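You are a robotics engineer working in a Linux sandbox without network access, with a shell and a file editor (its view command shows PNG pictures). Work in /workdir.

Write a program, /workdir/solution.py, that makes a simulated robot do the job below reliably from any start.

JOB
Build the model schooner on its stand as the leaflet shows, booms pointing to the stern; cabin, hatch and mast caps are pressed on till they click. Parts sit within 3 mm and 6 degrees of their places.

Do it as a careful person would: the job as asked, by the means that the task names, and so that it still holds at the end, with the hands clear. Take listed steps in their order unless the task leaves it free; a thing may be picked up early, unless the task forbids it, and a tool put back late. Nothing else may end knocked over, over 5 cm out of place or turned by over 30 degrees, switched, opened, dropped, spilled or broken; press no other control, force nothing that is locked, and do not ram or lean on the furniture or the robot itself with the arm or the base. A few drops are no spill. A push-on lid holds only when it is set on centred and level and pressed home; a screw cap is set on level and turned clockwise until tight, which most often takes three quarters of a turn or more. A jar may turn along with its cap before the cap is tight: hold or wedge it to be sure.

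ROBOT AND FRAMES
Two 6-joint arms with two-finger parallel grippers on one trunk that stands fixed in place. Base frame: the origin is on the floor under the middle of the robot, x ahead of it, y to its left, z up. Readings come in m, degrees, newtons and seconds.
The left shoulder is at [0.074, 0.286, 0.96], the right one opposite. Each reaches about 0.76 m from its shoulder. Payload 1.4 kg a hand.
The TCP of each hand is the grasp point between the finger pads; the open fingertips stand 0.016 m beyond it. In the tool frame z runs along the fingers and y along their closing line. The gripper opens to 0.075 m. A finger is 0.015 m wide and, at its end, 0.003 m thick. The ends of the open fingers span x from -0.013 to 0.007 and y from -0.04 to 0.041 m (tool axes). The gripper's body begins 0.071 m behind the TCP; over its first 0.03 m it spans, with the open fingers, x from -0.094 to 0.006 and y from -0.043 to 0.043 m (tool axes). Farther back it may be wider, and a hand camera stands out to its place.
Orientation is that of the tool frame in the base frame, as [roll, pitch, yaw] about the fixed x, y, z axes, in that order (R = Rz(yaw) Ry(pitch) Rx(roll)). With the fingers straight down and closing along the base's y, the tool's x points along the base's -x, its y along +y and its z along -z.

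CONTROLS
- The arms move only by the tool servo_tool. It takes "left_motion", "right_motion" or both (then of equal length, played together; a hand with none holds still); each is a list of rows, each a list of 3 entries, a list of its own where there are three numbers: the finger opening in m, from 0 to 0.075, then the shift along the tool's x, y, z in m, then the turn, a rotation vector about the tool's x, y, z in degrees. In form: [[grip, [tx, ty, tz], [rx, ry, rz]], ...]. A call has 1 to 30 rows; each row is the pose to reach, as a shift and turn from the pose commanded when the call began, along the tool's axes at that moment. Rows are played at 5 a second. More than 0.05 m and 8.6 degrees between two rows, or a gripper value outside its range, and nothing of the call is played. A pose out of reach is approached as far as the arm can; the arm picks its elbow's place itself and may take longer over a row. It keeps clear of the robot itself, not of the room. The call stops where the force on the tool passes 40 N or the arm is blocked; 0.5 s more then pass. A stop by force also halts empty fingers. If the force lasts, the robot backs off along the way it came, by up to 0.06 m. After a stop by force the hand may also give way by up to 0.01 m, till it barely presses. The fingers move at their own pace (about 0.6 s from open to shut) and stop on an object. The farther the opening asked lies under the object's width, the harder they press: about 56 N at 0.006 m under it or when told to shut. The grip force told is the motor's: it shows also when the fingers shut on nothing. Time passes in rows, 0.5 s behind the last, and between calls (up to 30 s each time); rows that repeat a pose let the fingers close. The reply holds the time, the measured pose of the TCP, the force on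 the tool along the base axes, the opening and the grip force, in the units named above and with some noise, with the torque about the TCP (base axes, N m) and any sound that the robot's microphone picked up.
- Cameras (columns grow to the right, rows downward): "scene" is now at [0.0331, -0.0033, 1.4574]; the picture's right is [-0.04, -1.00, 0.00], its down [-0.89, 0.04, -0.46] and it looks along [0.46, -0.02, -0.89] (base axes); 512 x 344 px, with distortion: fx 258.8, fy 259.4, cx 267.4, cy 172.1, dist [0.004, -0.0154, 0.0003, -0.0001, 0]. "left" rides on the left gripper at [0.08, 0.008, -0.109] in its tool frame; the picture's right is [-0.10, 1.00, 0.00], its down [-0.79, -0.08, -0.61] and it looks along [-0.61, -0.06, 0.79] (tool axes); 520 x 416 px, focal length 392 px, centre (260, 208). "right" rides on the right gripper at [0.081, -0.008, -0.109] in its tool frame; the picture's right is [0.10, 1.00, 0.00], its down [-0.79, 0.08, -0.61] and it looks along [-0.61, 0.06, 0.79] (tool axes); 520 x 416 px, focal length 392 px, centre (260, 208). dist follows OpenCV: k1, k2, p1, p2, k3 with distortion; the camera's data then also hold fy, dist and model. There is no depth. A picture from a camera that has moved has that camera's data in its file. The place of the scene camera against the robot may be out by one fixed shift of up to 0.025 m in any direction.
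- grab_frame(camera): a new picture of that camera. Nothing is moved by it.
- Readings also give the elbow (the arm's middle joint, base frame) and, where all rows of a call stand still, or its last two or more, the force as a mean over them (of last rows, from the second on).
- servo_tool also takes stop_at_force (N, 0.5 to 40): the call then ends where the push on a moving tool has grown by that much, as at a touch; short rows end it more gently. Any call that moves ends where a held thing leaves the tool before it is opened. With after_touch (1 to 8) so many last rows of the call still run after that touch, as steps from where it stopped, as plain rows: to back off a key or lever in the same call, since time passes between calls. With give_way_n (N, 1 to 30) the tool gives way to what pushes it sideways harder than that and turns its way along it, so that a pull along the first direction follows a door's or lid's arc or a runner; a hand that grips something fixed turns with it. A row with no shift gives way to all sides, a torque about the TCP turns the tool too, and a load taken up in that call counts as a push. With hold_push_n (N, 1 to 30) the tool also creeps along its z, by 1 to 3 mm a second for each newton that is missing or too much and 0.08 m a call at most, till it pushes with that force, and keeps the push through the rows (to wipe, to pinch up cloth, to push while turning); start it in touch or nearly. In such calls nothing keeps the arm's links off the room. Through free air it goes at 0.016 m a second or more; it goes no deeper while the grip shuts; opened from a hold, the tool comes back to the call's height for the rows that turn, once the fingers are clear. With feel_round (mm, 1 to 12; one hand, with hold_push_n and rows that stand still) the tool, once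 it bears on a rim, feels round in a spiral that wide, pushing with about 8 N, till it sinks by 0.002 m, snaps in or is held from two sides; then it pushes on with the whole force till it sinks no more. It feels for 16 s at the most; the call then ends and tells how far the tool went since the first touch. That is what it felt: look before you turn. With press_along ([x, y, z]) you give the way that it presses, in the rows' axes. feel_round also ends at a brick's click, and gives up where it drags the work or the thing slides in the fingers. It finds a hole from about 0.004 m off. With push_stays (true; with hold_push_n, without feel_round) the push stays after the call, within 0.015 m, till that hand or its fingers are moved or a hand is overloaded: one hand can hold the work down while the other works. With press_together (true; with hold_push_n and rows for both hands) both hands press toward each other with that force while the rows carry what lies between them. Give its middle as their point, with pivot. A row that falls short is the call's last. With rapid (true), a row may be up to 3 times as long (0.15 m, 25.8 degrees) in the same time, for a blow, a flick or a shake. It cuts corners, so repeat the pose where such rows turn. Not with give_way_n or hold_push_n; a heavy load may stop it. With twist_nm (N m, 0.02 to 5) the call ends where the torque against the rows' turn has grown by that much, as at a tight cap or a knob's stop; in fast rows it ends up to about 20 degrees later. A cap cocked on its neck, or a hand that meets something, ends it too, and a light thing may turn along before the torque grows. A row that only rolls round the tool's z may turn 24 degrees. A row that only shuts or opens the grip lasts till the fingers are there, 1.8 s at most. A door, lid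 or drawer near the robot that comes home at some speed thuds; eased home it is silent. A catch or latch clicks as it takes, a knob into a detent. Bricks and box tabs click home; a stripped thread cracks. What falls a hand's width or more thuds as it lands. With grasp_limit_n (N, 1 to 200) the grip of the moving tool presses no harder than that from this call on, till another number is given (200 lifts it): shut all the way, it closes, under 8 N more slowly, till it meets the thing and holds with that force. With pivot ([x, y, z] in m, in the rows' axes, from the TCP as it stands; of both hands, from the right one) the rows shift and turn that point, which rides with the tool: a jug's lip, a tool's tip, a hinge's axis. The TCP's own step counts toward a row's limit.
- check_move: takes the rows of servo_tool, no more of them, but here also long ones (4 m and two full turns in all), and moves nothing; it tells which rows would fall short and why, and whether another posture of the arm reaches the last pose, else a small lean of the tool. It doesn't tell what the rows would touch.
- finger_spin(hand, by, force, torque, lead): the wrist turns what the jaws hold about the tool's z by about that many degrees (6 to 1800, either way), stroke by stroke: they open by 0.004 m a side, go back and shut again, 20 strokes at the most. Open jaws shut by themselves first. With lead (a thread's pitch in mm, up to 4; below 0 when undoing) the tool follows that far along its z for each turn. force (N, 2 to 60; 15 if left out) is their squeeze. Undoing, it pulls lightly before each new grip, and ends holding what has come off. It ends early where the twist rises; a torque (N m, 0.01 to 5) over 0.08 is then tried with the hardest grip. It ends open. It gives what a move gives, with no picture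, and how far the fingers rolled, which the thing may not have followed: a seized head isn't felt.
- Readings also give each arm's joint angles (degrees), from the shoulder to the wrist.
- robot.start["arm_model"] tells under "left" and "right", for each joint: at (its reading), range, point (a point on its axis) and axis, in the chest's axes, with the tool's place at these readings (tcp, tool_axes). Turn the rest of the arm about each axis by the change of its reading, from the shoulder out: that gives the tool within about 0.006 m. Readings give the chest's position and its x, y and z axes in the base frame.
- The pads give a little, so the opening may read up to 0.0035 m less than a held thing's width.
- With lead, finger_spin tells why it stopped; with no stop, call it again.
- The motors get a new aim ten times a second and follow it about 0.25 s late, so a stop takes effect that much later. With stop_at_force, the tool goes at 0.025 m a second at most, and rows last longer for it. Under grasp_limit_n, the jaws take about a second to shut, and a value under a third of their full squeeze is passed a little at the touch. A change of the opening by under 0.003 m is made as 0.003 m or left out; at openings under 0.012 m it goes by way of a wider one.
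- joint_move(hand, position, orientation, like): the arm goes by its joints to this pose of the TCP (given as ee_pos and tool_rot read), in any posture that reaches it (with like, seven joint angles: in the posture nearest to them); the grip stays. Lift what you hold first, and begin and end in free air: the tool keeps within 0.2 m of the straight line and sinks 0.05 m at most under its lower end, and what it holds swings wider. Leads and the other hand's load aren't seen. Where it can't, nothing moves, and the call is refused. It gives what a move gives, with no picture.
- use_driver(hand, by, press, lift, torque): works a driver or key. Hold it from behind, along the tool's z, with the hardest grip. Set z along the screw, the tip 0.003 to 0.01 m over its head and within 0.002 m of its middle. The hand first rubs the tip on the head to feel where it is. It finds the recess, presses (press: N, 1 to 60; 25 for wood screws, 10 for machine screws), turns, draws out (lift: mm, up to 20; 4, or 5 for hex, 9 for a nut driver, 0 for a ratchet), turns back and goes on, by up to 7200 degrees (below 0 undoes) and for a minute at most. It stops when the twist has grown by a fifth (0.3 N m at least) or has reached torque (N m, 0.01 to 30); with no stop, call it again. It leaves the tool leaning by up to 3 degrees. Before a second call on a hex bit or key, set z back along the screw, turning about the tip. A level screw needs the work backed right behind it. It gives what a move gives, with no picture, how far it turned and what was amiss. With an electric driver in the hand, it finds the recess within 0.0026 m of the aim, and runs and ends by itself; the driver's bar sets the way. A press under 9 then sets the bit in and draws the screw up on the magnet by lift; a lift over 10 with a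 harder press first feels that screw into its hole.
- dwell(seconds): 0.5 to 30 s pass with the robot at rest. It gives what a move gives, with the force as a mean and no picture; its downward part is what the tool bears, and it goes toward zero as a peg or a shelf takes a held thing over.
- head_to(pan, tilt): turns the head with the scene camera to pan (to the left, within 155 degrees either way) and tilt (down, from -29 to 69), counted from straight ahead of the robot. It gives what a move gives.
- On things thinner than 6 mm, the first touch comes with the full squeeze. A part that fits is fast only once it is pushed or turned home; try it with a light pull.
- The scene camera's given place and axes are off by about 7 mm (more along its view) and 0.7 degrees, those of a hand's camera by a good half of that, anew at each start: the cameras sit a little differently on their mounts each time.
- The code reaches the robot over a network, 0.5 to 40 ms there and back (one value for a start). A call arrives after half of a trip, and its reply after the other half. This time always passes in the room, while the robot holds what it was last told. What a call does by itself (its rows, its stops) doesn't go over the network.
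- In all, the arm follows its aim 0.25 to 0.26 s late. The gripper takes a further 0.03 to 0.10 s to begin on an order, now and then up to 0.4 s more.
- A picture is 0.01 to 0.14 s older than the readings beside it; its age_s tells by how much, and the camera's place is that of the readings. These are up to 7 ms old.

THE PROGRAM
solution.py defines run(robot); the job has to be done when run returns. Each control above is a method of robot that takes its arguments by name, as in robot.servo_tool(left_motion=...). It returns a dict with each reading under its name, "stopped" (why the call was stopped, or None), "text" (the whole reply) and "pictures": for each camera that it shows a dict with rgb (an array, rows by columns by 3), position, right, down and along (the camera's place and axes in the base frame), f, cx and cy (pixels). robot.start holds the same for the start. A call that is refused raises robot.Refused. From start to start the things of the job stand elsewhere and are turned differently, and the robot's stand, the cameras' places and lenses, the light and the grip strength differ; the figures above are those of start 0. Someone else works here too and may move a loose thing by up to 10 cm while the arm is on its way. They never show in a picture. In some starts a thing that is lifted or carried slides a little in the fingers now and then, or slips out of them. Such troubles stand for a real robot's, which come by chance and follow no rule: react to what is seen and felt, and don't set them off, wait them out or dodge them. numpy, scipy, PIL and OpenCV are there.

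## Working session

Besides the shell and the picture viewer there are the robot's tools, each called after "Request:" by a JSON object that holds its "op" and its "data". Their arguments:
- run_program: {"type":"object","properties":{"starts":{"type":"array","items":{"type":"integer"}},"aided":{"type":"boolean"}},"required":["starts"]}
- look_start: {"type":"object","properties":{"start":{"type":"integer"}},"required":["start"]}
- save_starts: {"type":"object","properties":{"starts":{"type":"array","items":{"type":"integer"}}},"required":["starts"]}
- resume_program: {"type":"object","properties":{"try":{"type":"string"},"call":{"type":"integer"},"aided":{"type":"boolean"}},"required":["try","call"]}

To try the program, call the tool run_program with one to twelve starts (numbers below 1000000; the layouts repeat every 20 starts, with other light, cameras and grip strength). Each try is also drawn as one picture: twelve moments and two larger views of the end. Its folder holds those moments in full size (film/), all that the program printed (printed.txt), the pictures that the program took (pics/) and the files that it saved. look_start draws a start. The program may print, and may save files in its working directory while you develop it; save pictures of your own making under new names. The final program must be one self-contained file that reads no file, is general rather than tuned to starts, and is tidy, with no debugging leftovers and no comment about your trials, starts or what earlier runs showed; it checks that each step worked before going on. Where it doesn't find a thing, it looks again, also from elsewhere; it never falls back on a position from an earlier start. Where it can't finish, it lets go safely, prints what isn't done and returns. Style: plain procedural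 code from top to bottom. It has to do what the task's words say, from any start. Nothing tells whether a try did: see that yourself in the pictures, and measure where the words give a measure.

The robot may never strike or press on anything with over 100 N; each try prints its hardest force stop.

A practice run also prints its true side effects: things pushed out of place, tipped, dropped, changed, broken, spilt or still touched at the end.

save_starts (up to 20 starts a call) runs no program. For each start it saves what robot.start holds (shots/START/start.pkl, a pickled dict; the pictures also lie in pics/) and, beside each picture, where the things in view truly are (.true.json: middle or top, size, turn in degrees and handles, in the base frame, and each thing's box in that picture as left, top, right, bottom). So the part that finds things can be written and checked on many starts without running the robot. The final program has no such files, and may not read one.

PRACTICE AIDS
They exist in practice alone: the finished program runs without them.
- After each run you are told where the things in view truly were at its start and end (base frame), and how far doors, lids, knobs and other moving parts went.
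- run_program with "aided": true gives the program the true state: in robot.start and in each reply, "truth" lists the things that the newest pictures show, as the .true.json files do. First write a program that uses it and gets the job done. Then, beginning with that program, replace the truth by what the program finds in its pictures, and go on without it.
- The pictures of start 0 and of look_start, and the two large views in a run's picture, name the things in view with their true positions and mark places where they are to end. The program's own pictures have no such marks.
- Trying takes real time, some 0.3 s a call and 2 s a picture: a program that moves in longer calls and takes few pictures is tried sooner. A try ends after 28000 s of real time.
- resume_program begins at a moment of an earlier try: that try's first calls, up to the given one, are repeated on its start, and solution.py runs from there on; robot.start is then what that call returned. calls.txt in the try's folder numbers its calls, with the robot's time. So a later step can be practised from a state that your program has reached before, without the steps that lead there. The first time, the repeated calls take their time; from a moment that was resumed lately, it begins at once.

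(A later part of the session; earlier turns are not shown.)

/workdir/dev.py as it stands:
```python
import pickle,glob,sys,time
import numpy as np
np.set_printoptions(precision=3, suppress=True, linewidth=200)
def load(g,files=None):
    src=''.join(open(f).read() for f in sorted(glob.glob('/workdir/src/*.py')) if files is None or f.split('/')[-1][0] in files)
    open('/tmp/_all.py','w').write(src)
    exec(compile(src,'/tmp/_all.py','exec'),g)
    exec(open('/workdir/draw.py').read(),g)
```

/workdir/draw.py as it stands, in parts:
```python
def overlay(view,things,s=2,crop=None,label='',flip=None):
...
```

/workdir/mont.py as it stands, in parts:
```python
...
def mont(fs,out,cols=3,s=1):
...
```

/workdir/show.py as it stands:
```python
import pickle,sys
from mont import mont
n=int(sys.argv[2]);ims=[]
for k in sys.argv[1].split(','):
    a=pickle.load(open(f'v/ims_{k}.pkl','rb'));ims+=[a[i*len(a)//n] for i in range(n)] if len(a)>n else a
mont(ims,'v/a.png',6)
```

```bash
cd /workdir && cat replay.py fitg.py draw.py mont.py t8.py t9.py exp3.py fake0.py; ls v shots shots/0 runs
```

```text
import dev;dev.load(globals());from dev import *
from mont import mont
NAMES={'black keel':'keel','red hull plank':'red plank','white hull plank':'white plank','yellow hull plank':'yellow plank','blue hull plank':'blue plank','model deck':'deck','model stand':'stand'}
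def truths(L):
    T={}
    for l in L:
        for t in l['reply'].get('truth') or []: T.setdefault((t['name'],tuple(np.round(t['centre'],2))),t)
    return list(T.values())
def replay(path,verbose=False,use=NAMES):
    L=pickle.load(open(path+'/log.pkl','rb'));begin(Record(start=L[0]['reply']));T=truths(L);out=[]
    for t in T:
        n=use.get(t['name'])
        if n in SHAPES:
            sh=SHAPES[n];R=turn(Z*t['yaw']*DEG);p=np.array(t['centre'])-R@sh.centre;p[2]=TABLE
            world.things.append(add_node(n,frame(p,R),spread((1,1,.05),(.03,.03,.6)),shape=sh))
    for l in L[1:]:
        if l['call']=='grab_frame':
            h=l['kw']['camera']
            if h=='scene':continue
            a=world.arms[h];world.robot.grab_frame=lambda camera:l['reply'];v=take_picture(a)
            if l['tag']=='mount': calibrate_mount(a,v)
            before=pose_of(a);fits=measure_all(v);d=step_between(before,pose_of(a))
            if verbose: print(len(out),h,l['tag'][-8:],(d[:3]/MM).round(1),(d[3:]/DEG).round(1),{n[:3]:(round(float(f.support),2),int(f.surprise)) for n,f in fits.items()})
            aim_view(v);v.tag=l['tag'];v.hand=h;v.reading=a.reading;v.slack=a.slack;v.own=arm_bodies(a)[:3];v.fits=fits;out.append(v)
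        else: note_reply(l['reply'])
    for v in out:
        a=world.arms[v.hand];v.pose0=v.pose
        if not any(f.good for f in v.fits.values()):
            a.slack=v.slack;e=a.errors.copy();e[3]=0;v.pose=tool_at(a,v.reading+(e*error_terms(a,v.reading)).sum(0))@a.camera.local
            M=v.pose@inverse(v.pose0);v.own=[(s,M@p) for s,p in v.own]
        v.blockers=v.own
    return out,T
if __name__=='__main__':
    out,T=replay(sys.argv[1],True)
    for a in world.arms.values(): print(a.errors/DEG,(a.parent.local[:3,3]-SHOULDERS[a.name][:3,3])/MM)
import dev;dev.load(globals());from dev import *
from mont import mont
from cal2 import mount
def search(f,p,steps,rounds=3,free=None):
    p=np.array(p,float);best=f(p);steps=np.broadcast_to(steps,p.shape).astype(float)
    for r in range(rounds):
        for i in (free or range(len(p))):
            for s in (1,-1):
                moved=False
                while True:
                    q=p.copy();q[i]+=s*steps[i];v=f(q)
                    if v>best+1e-4: best,p,moved=v,q,True
                    else: break
                if moved: break
        print(r,round(best,3),p.round(2).tolist(),flush=True);steps=steps/2
    return p
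if __name__=='__main__':
    L=pickle.load(open('runs/006_start17/log.pkl','rb'))
    V={h:[] for h in('left','right')}
    for l in L:
        if l['name']=='grip':
            h=l['cam'];v=make_view(l['pic']);v.w=l['state'][h+'_width'];V[h].append(v)
    T={}
    def f(p,show=False):
        s=0;ims=[]
        for h in V:
            vs=[];cam=frame(*mount(h))
            if h not in T: T[h]=frame((0,-.004 if h=='left' else 0,0))
            # both fingers through mirrored shapes: fit pose on the joined shape per opening
            I=0;pl=0
            for v in V[h][:5:2]:
                v.pose=cam;v.blockers=[(PALM,np.eye(4))]
                sh=make_shape(finger_bodies(1,v.w/MM,p)[:2]+finger_bodies(-1,v.w/MM,p)[:2],step=2,creases=False)
                r=fit_shape(sh,np.eye(4),[v],spread(5,.5),(8,4,2) if show else (2,),start=T[h])
                d=step_between(T[h],r.pose);I=I+r.information;pl=pl+r.pull+r.information@d
                vs.append((v,sh))
            P=np.diag(spread(5,.5)**-2);T2=nudged(T[h],np.linalg.solve(I+P,pl+P@step_between(T[h],np.eye(4))))
            if show:T[h]=T2;print(h,step_between(np.eye(4),T2)/spread(1,1))
            for v,sh in vs:
                s+=fit_shape(sh,T2,[v],spread(.01,.001),(2,)).support/6
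                ims.append(overlay(v,[(sh,T2)],1.5,(0,130,520,416)))
        if show:mont(ims[:2]+ims[3:5],'v/a.png',2)
        return s
    p=(7, -5, 2.4, -12, -32, 7.2, -47, 22.3, 3, 2, -70, 0)
    for k in range(3):
        f(p,True);f(p,True);p=search(f,p,[1,1,.3,1,2,.4,2,.6,.5,.5,3,.3],2,free=[2,3,5,7,9,11])
    f(p,True)
def overlay(view,things,s=2,crop=None,label='',flip=None):
    im=view.rgb[...,::-1].astype(np.float32)
    x0,y0,x1,y1=crop if crop is not None else (0,0,*view.size)
    x0,y0=max(0,int(x0)),max(0,int(y0));im=im[y0:int(y1),x0:int(x1)]
    im=(255*np.clip(im/max(np.percentile(im,99.5),1),0,1)**.8).astype(np.uint8)
    im=cv2.resize(im,None,fx=s,fy=s,interpolation=cv2.INTER_CUBIC)
    for k,(shape,pose) in enumerate(things):
        e=visible_edges(shape,pose,view)
        for p in ((e.pixels-(x0,y0)+.5)*s-.5):
            cv2.circle(im,(int(p[0]*8),int(p[1]*8)),8,[(0,255,0),(255,0,255),(255,255,0),(0,0,255)][k%4],-1,cv2.LINE_AA,3)
    if (view.size[0]==520 if flip is None else flip): im=np.ascontiguousarray(im[::-1,::-1])
    cv2.putText(im,label,(3,12),0,.42,(0,255,255),1)
    return im
def around(view,shape,pose,half):
    c=np.clip(project(view,carry(pose,shape.centre)),half,view.size-half)
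    return (c[0]-half,c[1]-half,c[0]+half,c[1]+half)
import sys,cv2,numpy as np
def mont(fs,out,cols=3,s=1):
    ims=[cv2.imread(f) if isinstance(f,str) else f for f in fs]
    ims=[cv2.resize(i,None,fx=s,fy=s,interpolation=cv2.INTER_CUBIC) for i in ims]
    h=max(i.shape[0] for i in ims);w=max(i.shape[1] for i in ims)
    rows=(len(ims)+cols-1)//cols
    M=np.zeros((rows*h,cols*w,3),np.uint8)
    for k,i in enumerate(ims):
        M[k//cols*h:k//cols*h+i.shape[0],k%cols*w:k%cols*w+i.shape[1]]=i
        if isinstance(fs[k],str): cv2.putText(M,fs[k][-24:],(k%cols*w+3,k//cols*h+14),0,0.45,(0,255,255),1)
    cv2.imwrite(out,M)
if __name__=='__main__':
    mont(sys.argv[4:],sys.argv[1],int(sys.argv[2]),float(sys.argv[3]))
from replay import *
A={}
for s in (16,9,3):
    A[s]=replay(f'runs/008_start{s}')
    for v in A[s][0]: v.camera=None
pickle.dump(A,open('v/A.pkl','wb'))
from replay import *
A=pickle.load(open('v/A.pkl','rb'));ims=[];half=int(sys.argv[2]);sc=float(sys.argv[3])
for s in A:
    for i,v in enumerate(A[s][0]):
        if any(k in v.tag for k in sys.argv[1].split(',')):
            ts=[t for t in A[s][1] if t['name']==v.tag]
            c=min((project(v,np.array(t['centre'])) for t in ts),key=lambda p:norm(p-(260,130)))
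            c=np.clip(c,half,v.size-half).astype(int)
            ims.append(overlay(v,[],sc,(*(c-half),*(c+half)),f'{s}:{i}'))
print(len(ims));mont(ims[:int(sys.argv[5])],'v/a.png',int(sys.argv[4]))
ROUGH={'model stand':[(box((-100,100),(-43,43),(-54,-38)),'x'),(lathe([(-38,7),(54,5)]),'x'),(lathe([(-38,7),(54,5)],(-72,0)),'x')]}
def tag(t): world.robot.tag=t
def collect(arm,target,dist,n,name,tilt=45):
    ob=obstacles_for(arm);seen=[]
    qs=[q for q in view_postures(arm,target,dist,900,tilt)]
    qs=[q for q in qs[:120] if gap(moving_bodies(arm,q),ob)>.03]
    pts=target+np.array([[0,0,0],[.008,0,0],[-.008,0,0],[0,.008,0],[0,-.008,0]])
    own=[t for t in world.things if norm(carry(pose_of(t),t.shape.centre)-target)<.02 or name=='stand']
    qs=[q for q in qs if in_sight(view_from(arm,q,own),pts).all()]
    D=[unit((tool_at(arm,q)@arm.camera.local)[:3,3]-target) for q in qs]
    pick=[]
    for k in range(min(n,len(qs))):
        pick.append(max(range(len(qs)),key=lambda i:min([norm(D[i]-D[j]) for j in pick],default=-D[i][2])))
    while pick:
        i=min(pick,key=lambda i:norm((qs[i]-arm.q)*LEVERS));pick.remove(i)
        try: travel(arm,qs[i])
        except Trouble as e: print(e);continue
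        tag(name);v=take_picture(arm);tag('')
def sync(arm,q):
    T=link_poses(SHOULDERS[arm.name],q)[6]
    r=note_reply(world.robot.joint_move(hand=arm.name,position=T[:3,3].tolist(),orientation=Rotation.from_matrix(T[:3,:3]).as_euler('xyz',degrees=True).tolist()));arm.command=T
def run(robot):
    begin(robot);L,R=world.arms['left'],world.arms['right']
    for a in (L,R):
        a.errors[0,3]=-4*DEG;a.parent.local=shifted(a.parent.local,[-.013,0,.004]);update_arm(a)
        sync(a,a.reading);travel(a,PARKED)
    tag('scene');r=robot.grab_frame(camera='scene');tag('')
    T={ (t['name'],tuple(np.round(t['centre'],2))):t for t in r['truth']+robot.start['truth']}
    for k in ((-25,55),(-40,65)):
        robot.head_to(pan=k[0],tilt=k[1]);tag('scene');r=robot.grab_frame(camera='scene');tag('')
        T.update({(t['name'],tuple(np.round(t['centre'],2))):t for t in r['truth']})
    T=list(T.values());print(len(T),[t['name'][-5:] for t in T[16:]])
    for t in T:
        s=np.array(t['size'])*500
        if t['tilt']>30:s[:2]=s.max();s[2]=(t['foot_top_z'][1]-t['foot_top_z'][0])*500
        sh=make_shape(ROUGH.get(t['name'],[(box((-s[0],s[0]),(-s[1],s[1]),(-s[2],s[2])),'x')]),step=6)
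        world.things.append(add_node(t['name'],frame(t['centre'],turn(Z*t['yaw']*DEG)),spread(1,1),shape=sh))
    m=max([t for t in T if 'mast' in t['name'] and 'cap' not in t['name']],key=lambda t:t['centre'][1]);A=frame([*m['centre'][:2],.74],turn(Z*(m['yaw']+90)*DEG))
    world.things.append(add_node('tray',A,spread(1,1),shape=block((-300,25),(-170,25),(0,24),10)))
    world.fixtures+=[(block((100,400),(40,560),(0,330),30),A),(block((-500,500),(740,800),(0,600),30),A)]
    for a in (L,R): tag('mount');take_picture(a);tag('')
    for t in T:
        n=t['name'];c=np.array(t['centre']);a=L if c[1]>0 else R
        if any(k in n for k in('helm','cask','bowsprit','cabin','hatch','cap')):
            if norm(a.q-PARKED)<.1 and norm(world.arms[OTHER[a.name]].q-PARKED)>.1: travel(world.arms[OTHER[a.name]],PARKED)
            collect(a,c,.19,3 if 'cap' in n else 5,n)
        elif 'sail' in n or t is m:
            if norm(L.q-PARKED)>.1: travel(L,PARKED)
            collect(R,c,.25,4,n,60)
    if norm(L.q-PARKED)>.1: travel(L,PARKED)
    collect(R,carry(A,[-.2,-.07,.024]),.32,4,'tray',30)
    travel(R,PARKED)
    for t in T:
        if any(k in t['name'] for k in('keel','red hull','white','deck')): collect(L,np.array(t['centre']),.25,3,t['name'])
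    # friction
    q0=joints_for(SHOULDERS['left'],frame([.36,.25,.86],turn(Y*-10*DEG)@DOWN));travel(L,q0);tag('friction')
    for k in [*range(0,7),*range(5,-7,-1),*range(-5,1)]:
        send(L,[link_poses(SHOULDERS['left'],q0+k*.25*DEG)[6]]*2)
    for k in range(3): note_reply(robot.dwell(seconds=2))
    for k in range(10):
        q=q0+world.random.choice([-1,1],6)*world.random.uniform(.5,1.3,6)*DEG
        send(L,[link_poses(SHOULDERS['left'],q)[6]]*2)
    tag('')
import sys,pickle,json,glob,numpy as np,os
import solution as S
from scipy.spatial.transform import Rotation
class Fake:
    class Refused(Exception):pass
    def __init__(s,n):
        s.start=pickle.load(open(f'shots/{n}/start.pkl','rb'));s.start['truth']=json.load(open(glob.glob(f'shots/{n}/pics/*scene*.true.json')[0]))['things']
        s.T={h:S.read_tool(s.start,h) for h in S.HANDS};s.w={h:.075 for h in S.HANDS};s.t=0;s.n=0;s.p=0
        s.m={h:S.inverse(s.T[h])@S.make_view(s.start['pictures'][h]).pose for h in S.HANDS}
    def reply(s):
        r=dict(stopped=None,text='');s.n+=1;s.t+=.5
        for h in S.HANDS: r.update({h+'_ee_pos':s.T[h][:3,3],h+'_tool_rot':Rotation.from_matrix(s.T[h][:3,:3]).as_euler('xyz',degrees=True),h+'_width':s.w[h]})
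        return r
    def servo_tool(s,**k):
        for h in S.HANDS:
            if h+'_motion' in k:
                last=np.eye(4)
                for g,t,r in k[h+'_motion']:
                    T=S.frame(t,S.turn(np.radians(r)));d=S.step_between(last,T);last=T;s.t+=.2
                    assert S.norm(d[:3])<.05 and S.norm(d[3:])<np.radians(8.6),d
                s.T[h]=s.T[h]@T;s.w[h]=g
        return s.reply()
    def joint_move(s,hand,position,orientation): s.T[hand]=S.frame(position,Rotation.from_euler('xyz',orientation,degrees=True).as_matrix());return s.reply()
    def head_to(s,**k):return s.reply()
    def dwell(s,**k):return s.reply()
    def grab_frame(s,camera):
        p=dict(s.start['pictures'][camera]);s.p+=1
        if camera!='scene':
            C=s.T[camera]@s.m[camera];p.update(position=C[:3,3],right=C[:3,0],down=C[:3,1],along=C[:3,2])
        return dict(pictures={camera:p},truth=s.start['truth'])
f=Fake(int(sys.argv[1]));os.chdir('/tmp');S.run(f);print(f.t,f.n,f.p)
runs:
002_start1
003_start0
004_start0
005_start1
006_start17
007_start0
007_start16
007_start17
007_start8
008_start16
008_start3
008_start9
009_start7

shots:
0
1
10
11
12
13
14
15
16
17
18
19
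2
3
4
5
6
7
8
9

shots/0:
pics
start.pkl

v:
A.pkl
D.pkl
E.pkl
M.pkl
a.png
b.png
fit.pkl
ims_jib.pkl
ims_large.pkl
ims_mast.pkl
ims_small.pkl
ims_stand.pkl
```

```bash
cd /workdir && (time python model.py stand,cask,bowsprit,cabin,hatch 2 > v/m1.txt 2>&1 &  time python model.py mast,large,small,jib 2 > v/m2.txt 2>&1; wait); tail -n 30 v/m1.txt v/m2.txt
```

```text
==> v/m1.txt <==
1 0.521 [200.0, 85.0, 15.0, 0.1, 29.8, 2.46, 1.5, 112.6, -0.78, -74.0, 3.3]
cask [5, 1, 5, 7]
0 0.673 [17.0, 5.6, 6.8, 4.4, 2.5, 9.0, 0.9, 0.7]
1 0.673 [17.0, 5.6, 6.8, 4.4, 2.5, 9.0, 0.9, 0.7]
0 0.595 [17.0, 5.6, 6.8, 4.64, 2.5, 9.0, 0.9, 0.7]
1 0.595 [17.0, 5.6, 6.8, 4.64, 2.5, 9.0, 0.9, 0.7]
bowsprit [5, 6]
0 0.605 [-10.0, 56.0, 10.6, 6.4, 10.0, 10.0, 0.0, -7.8, 2.5, 9.0, 0.9, 0.7]
1 0.628 [-10.9, 57.0, 10.6, 6.1, 10.0, 10.0, -0.3, -7.8, 2.2, 9.0, 0.9, 0.7]
0 0.512 [-11.14, 57.0, 10.6, 5.62, 10.0, 10.0, -0.3, -7.56, 2.44, 9.0, 0.9, 0.7]
1 0.522 [-11.26, 56.6, 10.84, 5.62, 10.0, 9.88, -0.3, -7.56, 2.44, 9.12, 0.9, 0.7]
cabin [5, 5, 1]
0 0.593 [38.0, 34.0, 18.0, 37.0, 31.0, 15.0]
1 0.65 [38.0, 33.0, 18.0, 36.0, 32.0, 15.0]
0 0.556 [38.0, 33.0, 18.0, 36.0, 32.0, 15.0]
1 0.57 [38.0, 33.4, 17.6, 35.6, 32.0, 15.0]
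hatch []
Traceback (most recent call last):
  File "/workdir/model.py", line 80, in <module>
    p=search(lambda p:f(p,(4,) if st>1 and rnd==0 else (2,)),p,np.where(np.abs(p)>12,st,st*.3)*(.4 if rnd else 1),2,free);refit(p,(3,2))
  File "/workdir/fitg.py", line 5, in search
    p=np.array(p,float);best=f(p);steps=np.broadcast_to(steps,p.shape).astype(float)
                             ~^^^
  File "/workdir/model.py", line 80, in <lambda>
    p=search(lambda p:f(p,(4,) if st>1 and rnd==0 else (2,)),p,np.where(np.abs(p)>12,st,st*.3)*(.4 if rnd else 1),2,free);refit(p,(3,2))
                      ~^^^^^^^^^^^^^^^^^^^^^^^^^^^^^^^^^^^^^
  File "/workdir/model.py", line 75, in f
    return sum(f.support*f.count for f in fs)/sum(f.count for f in fs)
           ~~~~~~~~~~~~~~~~~~~~~~~~~~~~~~~~~~^~~~~~~~~~~~~~~~~~~~~~~~~
ZeroDivisionError: division by zero

==> v/m2.txt <==
mast [7, 7, 7, 7, 7, 7]
0 0.692 [6.5, 26.0, 4.0, 128.0, 2.1]
1 0.755 [6.2, 26.0, 3.7, 130.0, 2.4]
0 0.538 [6.2, 26.8, 3.7, 130.0, 2.16]
1 0.538 [6.2, 26.8, 3.7, 130.0, 2.16]
large [7, 7, 7]
0 0.628 [7.0, 76.0, -88.0, 4.6, 1.4, 73.0, -66.0, 105.0, 2.0, 1.6, -88.0, -65.0, 3.9]
1 0.668 [7.0, 77.0, -86.0, 4.6, 1.4, 72.0, -67.0, 105.0, 2.0, 1.3, -87.0, -65.0, 3.9]
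0 0.478 [7.0, 77.0, -85.2, 4.36, 1.16, 72.0, -67.8, 105.0, 2.0, 1.3, -87.8, -65.0, 3.9]
1 0.486 [6.88, 77.0, -85.2, 4.24, 1.28, 72.0, -67.8, 105.0, 1.88, 1.3, -88.2, -64.6, 3.9]
small [7, 7, 7]
0 0.589 [7.0, 78.0, -60.0, 5.8, 1.4, 73.0, -43.0, 96.0, 2.0, 1.0, -58.0, -42.0, 3.9]
1 0.615 [6.7, 78.0, -57.0, 4.9, 1.4, 73.0, -42.0, 95.0, 2.0, 1.0, -58.0, -43.0, 3.9]
0 0.458 [6.7, 78.0, -57.0, 4.42, 1.4, 73.0, -42.8, 95.0, 2.0, 1.24, -58.0, -42.2, 3.9]
1 0.479 [6.82, 77.6, -57.0, 4.42, 1.16, 73.0, -42.8, 95.4, 1.88, 1.24, -57.6, -42.6, 4.02]
jib [7, 7, 7]
0 0.545 [6.1, 6.1, 24.0, -26.0, 59.0, 26.0, 0.8, -24.0, 112.0, 1.0, -27.0, 59.0, 26.0]
1 0.579 [6.4, 6.4, 25.0, -24.0, 58.0, 26.0, 0.8, -25.0, 114.0, 1.0, -25.0, 60.0, 26.0]
0 0.507 [6.4, 6.4, 25.0, -23.2, 58.0, 26.8, 0.8, -25.8, 114.0, 1.0, -23.4, 60.0, 26.0]
1 0.521 [6.16, 6.16, 25.0, -23.2, 58.0, 26.8, 0.8, -26.2, 114.4, 1.12, -23.0, 59.6, 26.0]
real	0m22.156s
user	0m22.536s
sys	0m1.014s

real	0m46.149s
user	1m5.635s
sys	0m2.135s
```

```bash
cd /workdir && cat v/m1.txt | head; python show.py mast,large,small,jib 6
```

```text
stand [2]
0 0.523 [200.0, 85.0, 14.0, -0.2, 28.0, 3.0, 1.5, 110.0, 0.0, -74.0, 3.3]
1 0.537 [200.0, 85.0, 15.0, 0.1, 29.0, 2.7, 1.5, 111.0, -0.3, -74.0, 3.3]
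0 0.521 [200.0, 85.0, 15.0, 0.1, 29.8, 2.46, 1.5, 112.6, -0.78, -74.0, 3.3]
1 0.521 [200.0, 85.0, 15.0, 0.1, 29.8, 2.46, 1.5, 112.6, -0.78, -74.0, 3.3]
cask [5, 1, 5, 7]
0 0.673 [17.0, 5.6, 6.8, 4.4, 2.5, 9.0, 0.9, 0.7]
1 0.673 [17.0, 5.6, 6.8, 4.4, 2.5, 9.0, 0.9, 0.7]
0 0.595 [17.0, 5.6, 6.8, 4.64, 2.5, 9.0, 0.9, 0.7]
1 0.595 [17.0, 5.6, 6.8, 4.64, 2.5, 9.0, 0.9, 0.7]
```

View /workdir/v/a.png

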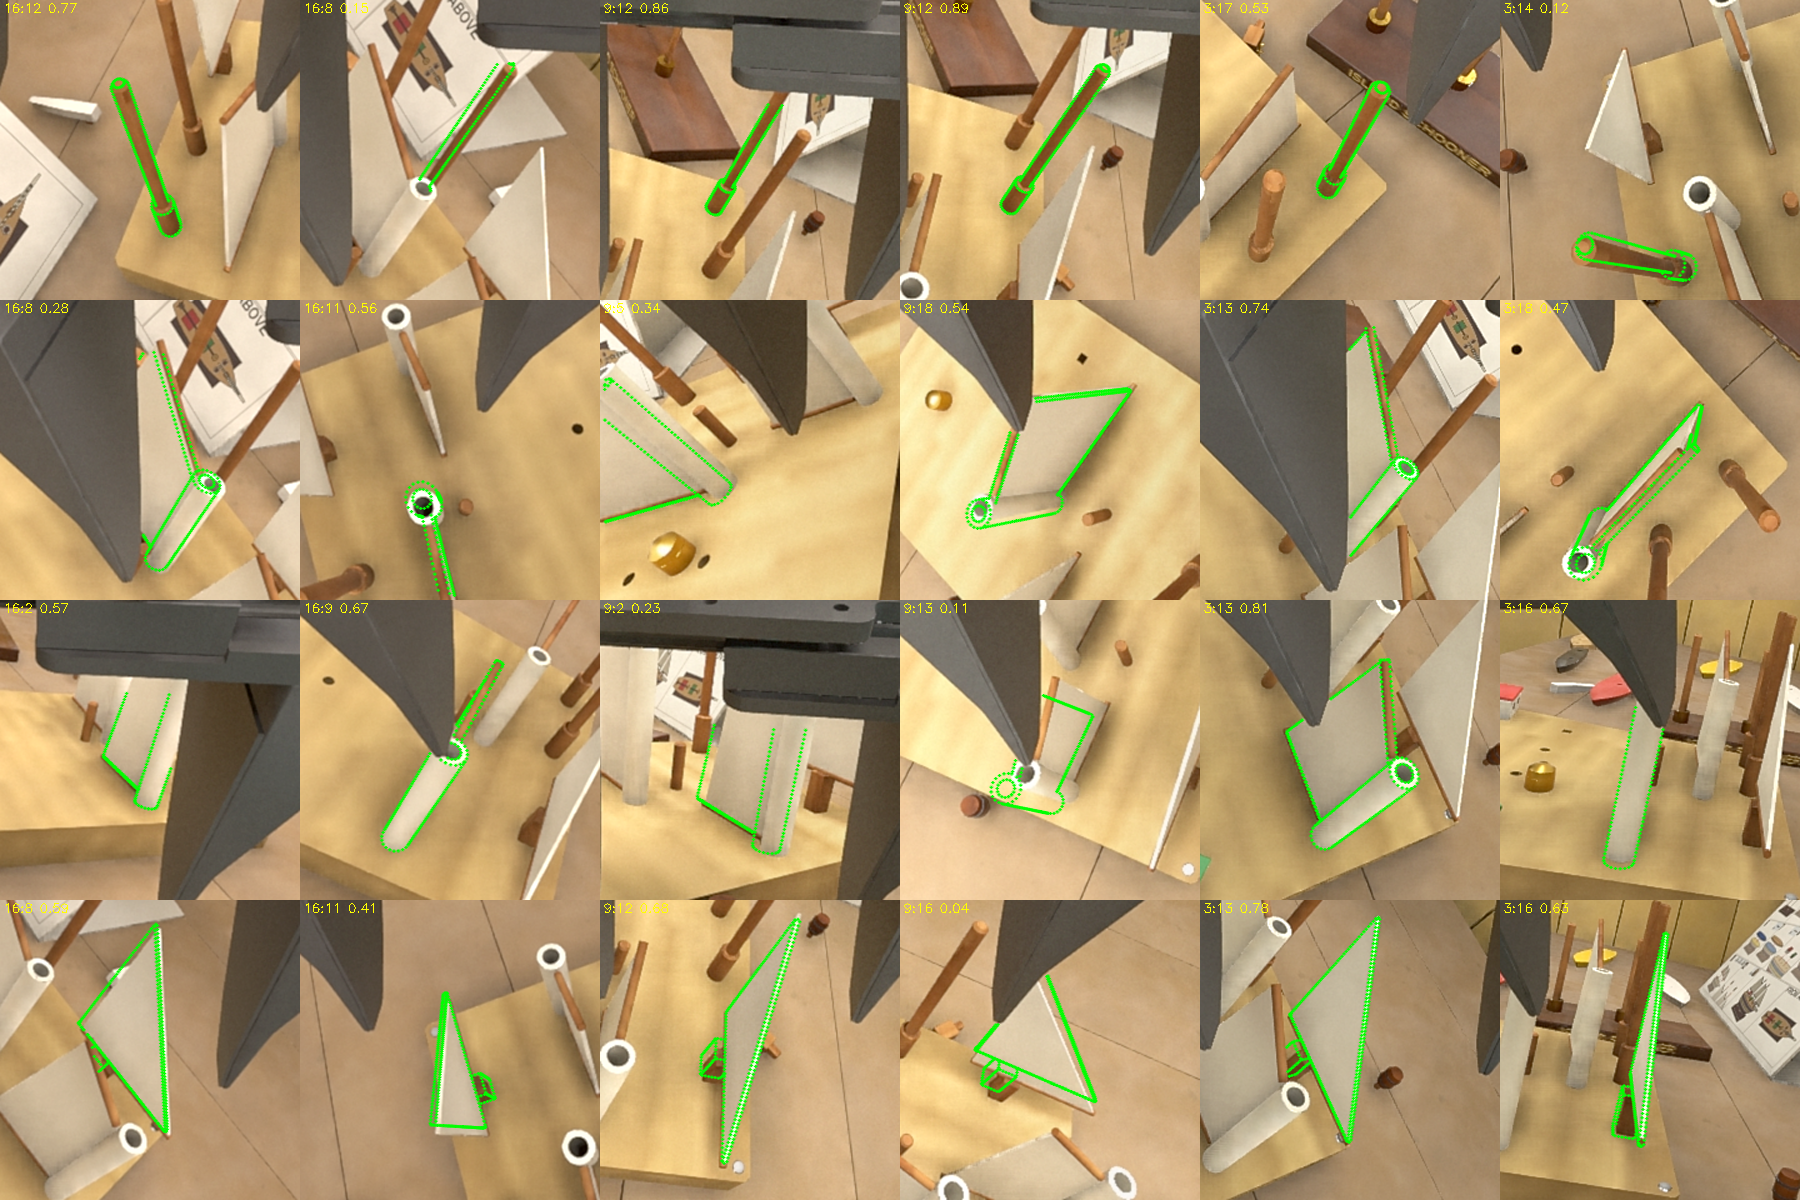

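```bash
cd /workdir && cat > t10.py <<'E'
from replay import *
A=pickle.load(open('v/A.pkl','rb'))
for s in A:
    print(s,[(i,v.hand[0],v.tag[-6:]) for i,v in enumerate(A[s][0])])
for t in A[9][1]: print(t)
E
python t10.py
```

```text
16 [(0, 'l', 'mount'), (1, 'r', 'mount'), (2, 'r', 'l cask'), (3, 'r', 'l cask'), (4, 'r', 'l cask'), (5, 'r', 'l cask'), (6, 'r', 'l cask'), (7, 'r', 'l cask'), (8, 'r', 'b sail'), (9, 'r', 'b sail'), (10, 'r', 'b sail'), (11, 'r', 'b sail'), (12, 'r', 'l mast'), (13, 'r', 'l mast'), (14, 'r', 'l mast'), (15, 'r', 'l mast'), (16, 'r', 'f sail'), (17, 'r', 'f sail'), (18, 'r', 'f sail'), (19, 'r', 'f sail'), (20, 'r', 'f sail'), (21, 'r', 'f sail'), (22, 'r', 'f sail'), (23, 'r', 'f sail'), (24, 'r', ' cabin'), (25, 'r', ' cabin'), (26, 'r', ' cabin'), (27, 'r', ' cabin'), (28, 'r', ' cabin'), (29, 'l', 'k keel'), (30, 'l', 'k keel'), (31, 'l', 'k keel'), (32, 'l', ' plank'), (33, 'l', ' plank'), (34, 'l', ' plank'), (35, 'l', ' plank'), (36, 'l', ' plank'), (37, 'l', ' plank'), (38, 'l', 'l deck'), (39, 'l', 'l deck'), (40, 'l', 'l deck')]
9 [(0, 'l', 'mount'), (1, 'r', 'mount'), (2, 'r', 'l cask'), (3, 'r', 'l cask'), (4, 'r', 'l cask'), (5, 'r', 'l cask'), (6, 'r', 'l cask'), (7, 'r', 'wsprit'), (8, 'r', 'wsprit'), (9, 'r', 'wsprit'), (10, 'r', 'wsprit'), (11, 'r', 'wsprit'), (12, 'r', 'b sail'), (13, 'r', 'b sail'), (14, 'r', 'b sail'), (15, 'r', 'b sail'), (16, 'r', 'l mast'), (17, 'r', 'l mast'), (18, 'r', 'l mast'), (19, 'r', 'l mast'), (20, 'r', 'f sail'), (21, 'r', 'f sail'), (22, 'r', 'f sail'), (23, 'r', 'f sail'), (24, 'r', 'f sail'), (25, 'r', 'f sail'), (26, 'r', 'f sail'), (27, 'r', 'f sail'), (28, 'r', ' cabin'), (29, 'r', ' cabin'), (30, 'r', ' cabin'), (31, 'r', ' cabin'), (32, 'r', ' cabin'), (33, 'l', 'k keel'), (34, 'l',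 'k keel'), (35, 'l', 'k keel'), (36, 'l', ' plank'), (37, 'l', ' plank'), (38, 'l', ' plank'), (39, 'l', ' plank'), (40, 'l', ' plank'), (41, 'l', 'l deck'), (42, 'l', 'l deck'), (43, 'l', 'l deck')]
3 [(0, 'l', 'mount'), (1, 'r', 'mount'), (2, 'r', 'l helm'), (3, 'l', 'l cask'), (4, 'l', 'l cask'), (5, 'l', 'l cask'), (6, 'l', 'l cask'), (7, 'l', 'l cask'), (8, 'l', 'wsprit'), (9, 'l', 'wsprit'), (10, 'l', 'wsprit'), (11, 'l', 'wsprit'), (12, 'l', 'wsprit'), (13, 'r', 'b sail'), (14, 'r', 'b sail'), (15, 'r', 'b sail'), (16, 'r', 'b sail'), (17, 'r', 'l mast'), (18, 'r', 'l mast'), (19, 'r', 'l mast'), (20, 'r', 'l mast'), (21, 'r', 'f sail'), (22, 'r', 'f sail'), (23, 'r', 'f sail'), (24, 'r', 'f sail'), (25, 'r', 'f sail'), (26, 'r', 'f sail'), (27, 'r', 'f sail'), (28, 'r', 'f sail'), (29, 'l', 'k keel'), (30, 'l', 'k keel'), (31, 'l', 'k keel'), (32, 'l', ' plank'), (33, 'l', ' plank'), (34, 'l', ' plank'), (35, 'l', ' plank'), (36, 'l', ' plank'), (37, 'l', ' plank'), (38, 'l', 'l deck'), (39, 'l', 'l deck'), (40, 'l', 'l deck')]
{'name': 'model stand', 'centre': [0.503, -0.097, 0.794], 'size': [0.2, 0.085, 0.108], 'yaw': -59.0, 'tilt': 0, 'foot_top_z': [0.74, 0.848]}
{'name': 'black keel', 'centre': [0.291, -0.062, 0.746], 'size': [0.178, 0.026, 0.012], 'yaw': -98.0, 'tilt': 0, 'foot_top_z': [0.74, 0.752]}
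{'name': 'red hull plank', 'centre': [0.427, 0.1, 0.746], 'size': [0.208, 0.043, 0.012], 'yaw': 10.0, 'tilt': 0, 'foot_top_z': [0.74, 0.752]}
{'name': 'white hull plank', 'centre': [0.596, 0.435, 0.746], 'size': [0.232, 0.052, 0.012], 'yaw': 114.0, 'tilt': 0, 'foot_top_z': [0.74, 0.752]}
{'name': 'yellow hull plank', 'centre': [0.449, 0.304, 0.746], 'size': [0.25, 0.056, 0.012], 'yaw': -84.0, 'tilt': 0, 'foot_top_z': [0.74, 0.752]}
{'name': 'blue hull plank', 'centre': [0.356, 0.334, 0.746], 'size': [0.263, 0.058, 0.012], 'yaw': -88.0, 'tilt': 0, 'foot_top_z': [0.74, 0.752]}
{'name': 'model deck', 'centre': [0.256, 0.325, 0.745], 'size': [0.268, 0.059, 0.01], 'yaw': -90.0, 'tilt': 0, 'foot_top_z': [0.74, 0.75]}
{'name': 'model cask', 'centre': [0.661, -0.217, 0.753], 'size': [0.014, 0.014, 0.026], 'yaw': -59.0, 'tilt': 0, 'foot_top_z': [0.74, 0.766]}
{'name': 'model cask', 'centre': [0.476, -0.449, 0.753], 'size': [0.014, 0.014, 0.026], 'yaw': -164.0, 'tilt': 0, 'foot_top_z': [0.74, 0.766]}
{'name': 'model bowsprit', 'centre': [0.365, -0.115, 0.746], 'size': [0.068, 0.01, 0.019], 'yaw': 103.0, 'tilt': 9, 'foot_top_z': [0.731, 0.761]}
{'name': 'jib sail', 'centre': [0.588, -0.383, 0.815], 'size': [0.089, 0.011, 0.121], 'yaw': -84.0, 'tilt': 0, 'foot_top_z': [0.755, 0.876]}
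{'name': 'model mast', 'centre': [0.574, -0.248, 0.817], 'size': [0.013, 0.013, 0.149], 'yaw': -84.0, 'tilt': 0, 'foot_top_z': [0.743, 0.892]}
{'name': 'model mast', 'centre': [0.579, -0.302, 0.817], 'size': [0.013, 0.013, 0.149], 'yaw': -84.0, 'tilt': 0, 'foot_top_z': [0.743, 0.892]}
{'name': 'large gaff sail', 'centre': [0.48, -0.298, 0.817], 'size': [0.097, 0.014, 0.107], 'yaw': -86.0, 'tilt': 1, 'foot_top_z': [0.763, 0.871]}
{'name': 'small gaff sail', 'centre': [0.523, -0.386, 0.813], 'size': [0.067, 0.014, 0.098], 'yaw': -84.0, 'tilt': 1, 'foot_top_z': [0.763, 0.862]}
{'name': 'model cabin', 'centre': [0.273, -0.237, 0.759], 'size': [0.038, 0.034, 0.018], 'yaw': 170.0, 'tilt': 86, 'foot_top_z': [0.739, 0.778]}
{'name': 'cargo hatch', 'centre': [0.284, -0.43, 0.746], 'size': [0.028, 0.032, 0.013], 'yaw': -177.0, 'tilt': 180, 'foot_top_z': [0.74, 0.753]}
{'name': 'model helm', 'centre': [0.623, -0.331, 0.747], 'size': [0.014, 0.02, 0.031], 'yaw': -87.0, 'tilt': 90, 'foot_top_z': [0.74, 0.754]}
```

```bash
cd /workdir && cat > t11.py <<'E'
from replay import *
A=pickle.load(open('v/A.pkl','rb'))
ims=[overlay(A[int(s)][0][int(i)],[],1.25,None,a) for a in sys.argv[1:] for s,i in [a.split(':')]]
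mont(ims,'v/a.png',3)
E
python t11.py 3:16 9:2 16:2 9:13 3:2 9:15 16:20 16:10 3:15
```

```text
(no output)
```

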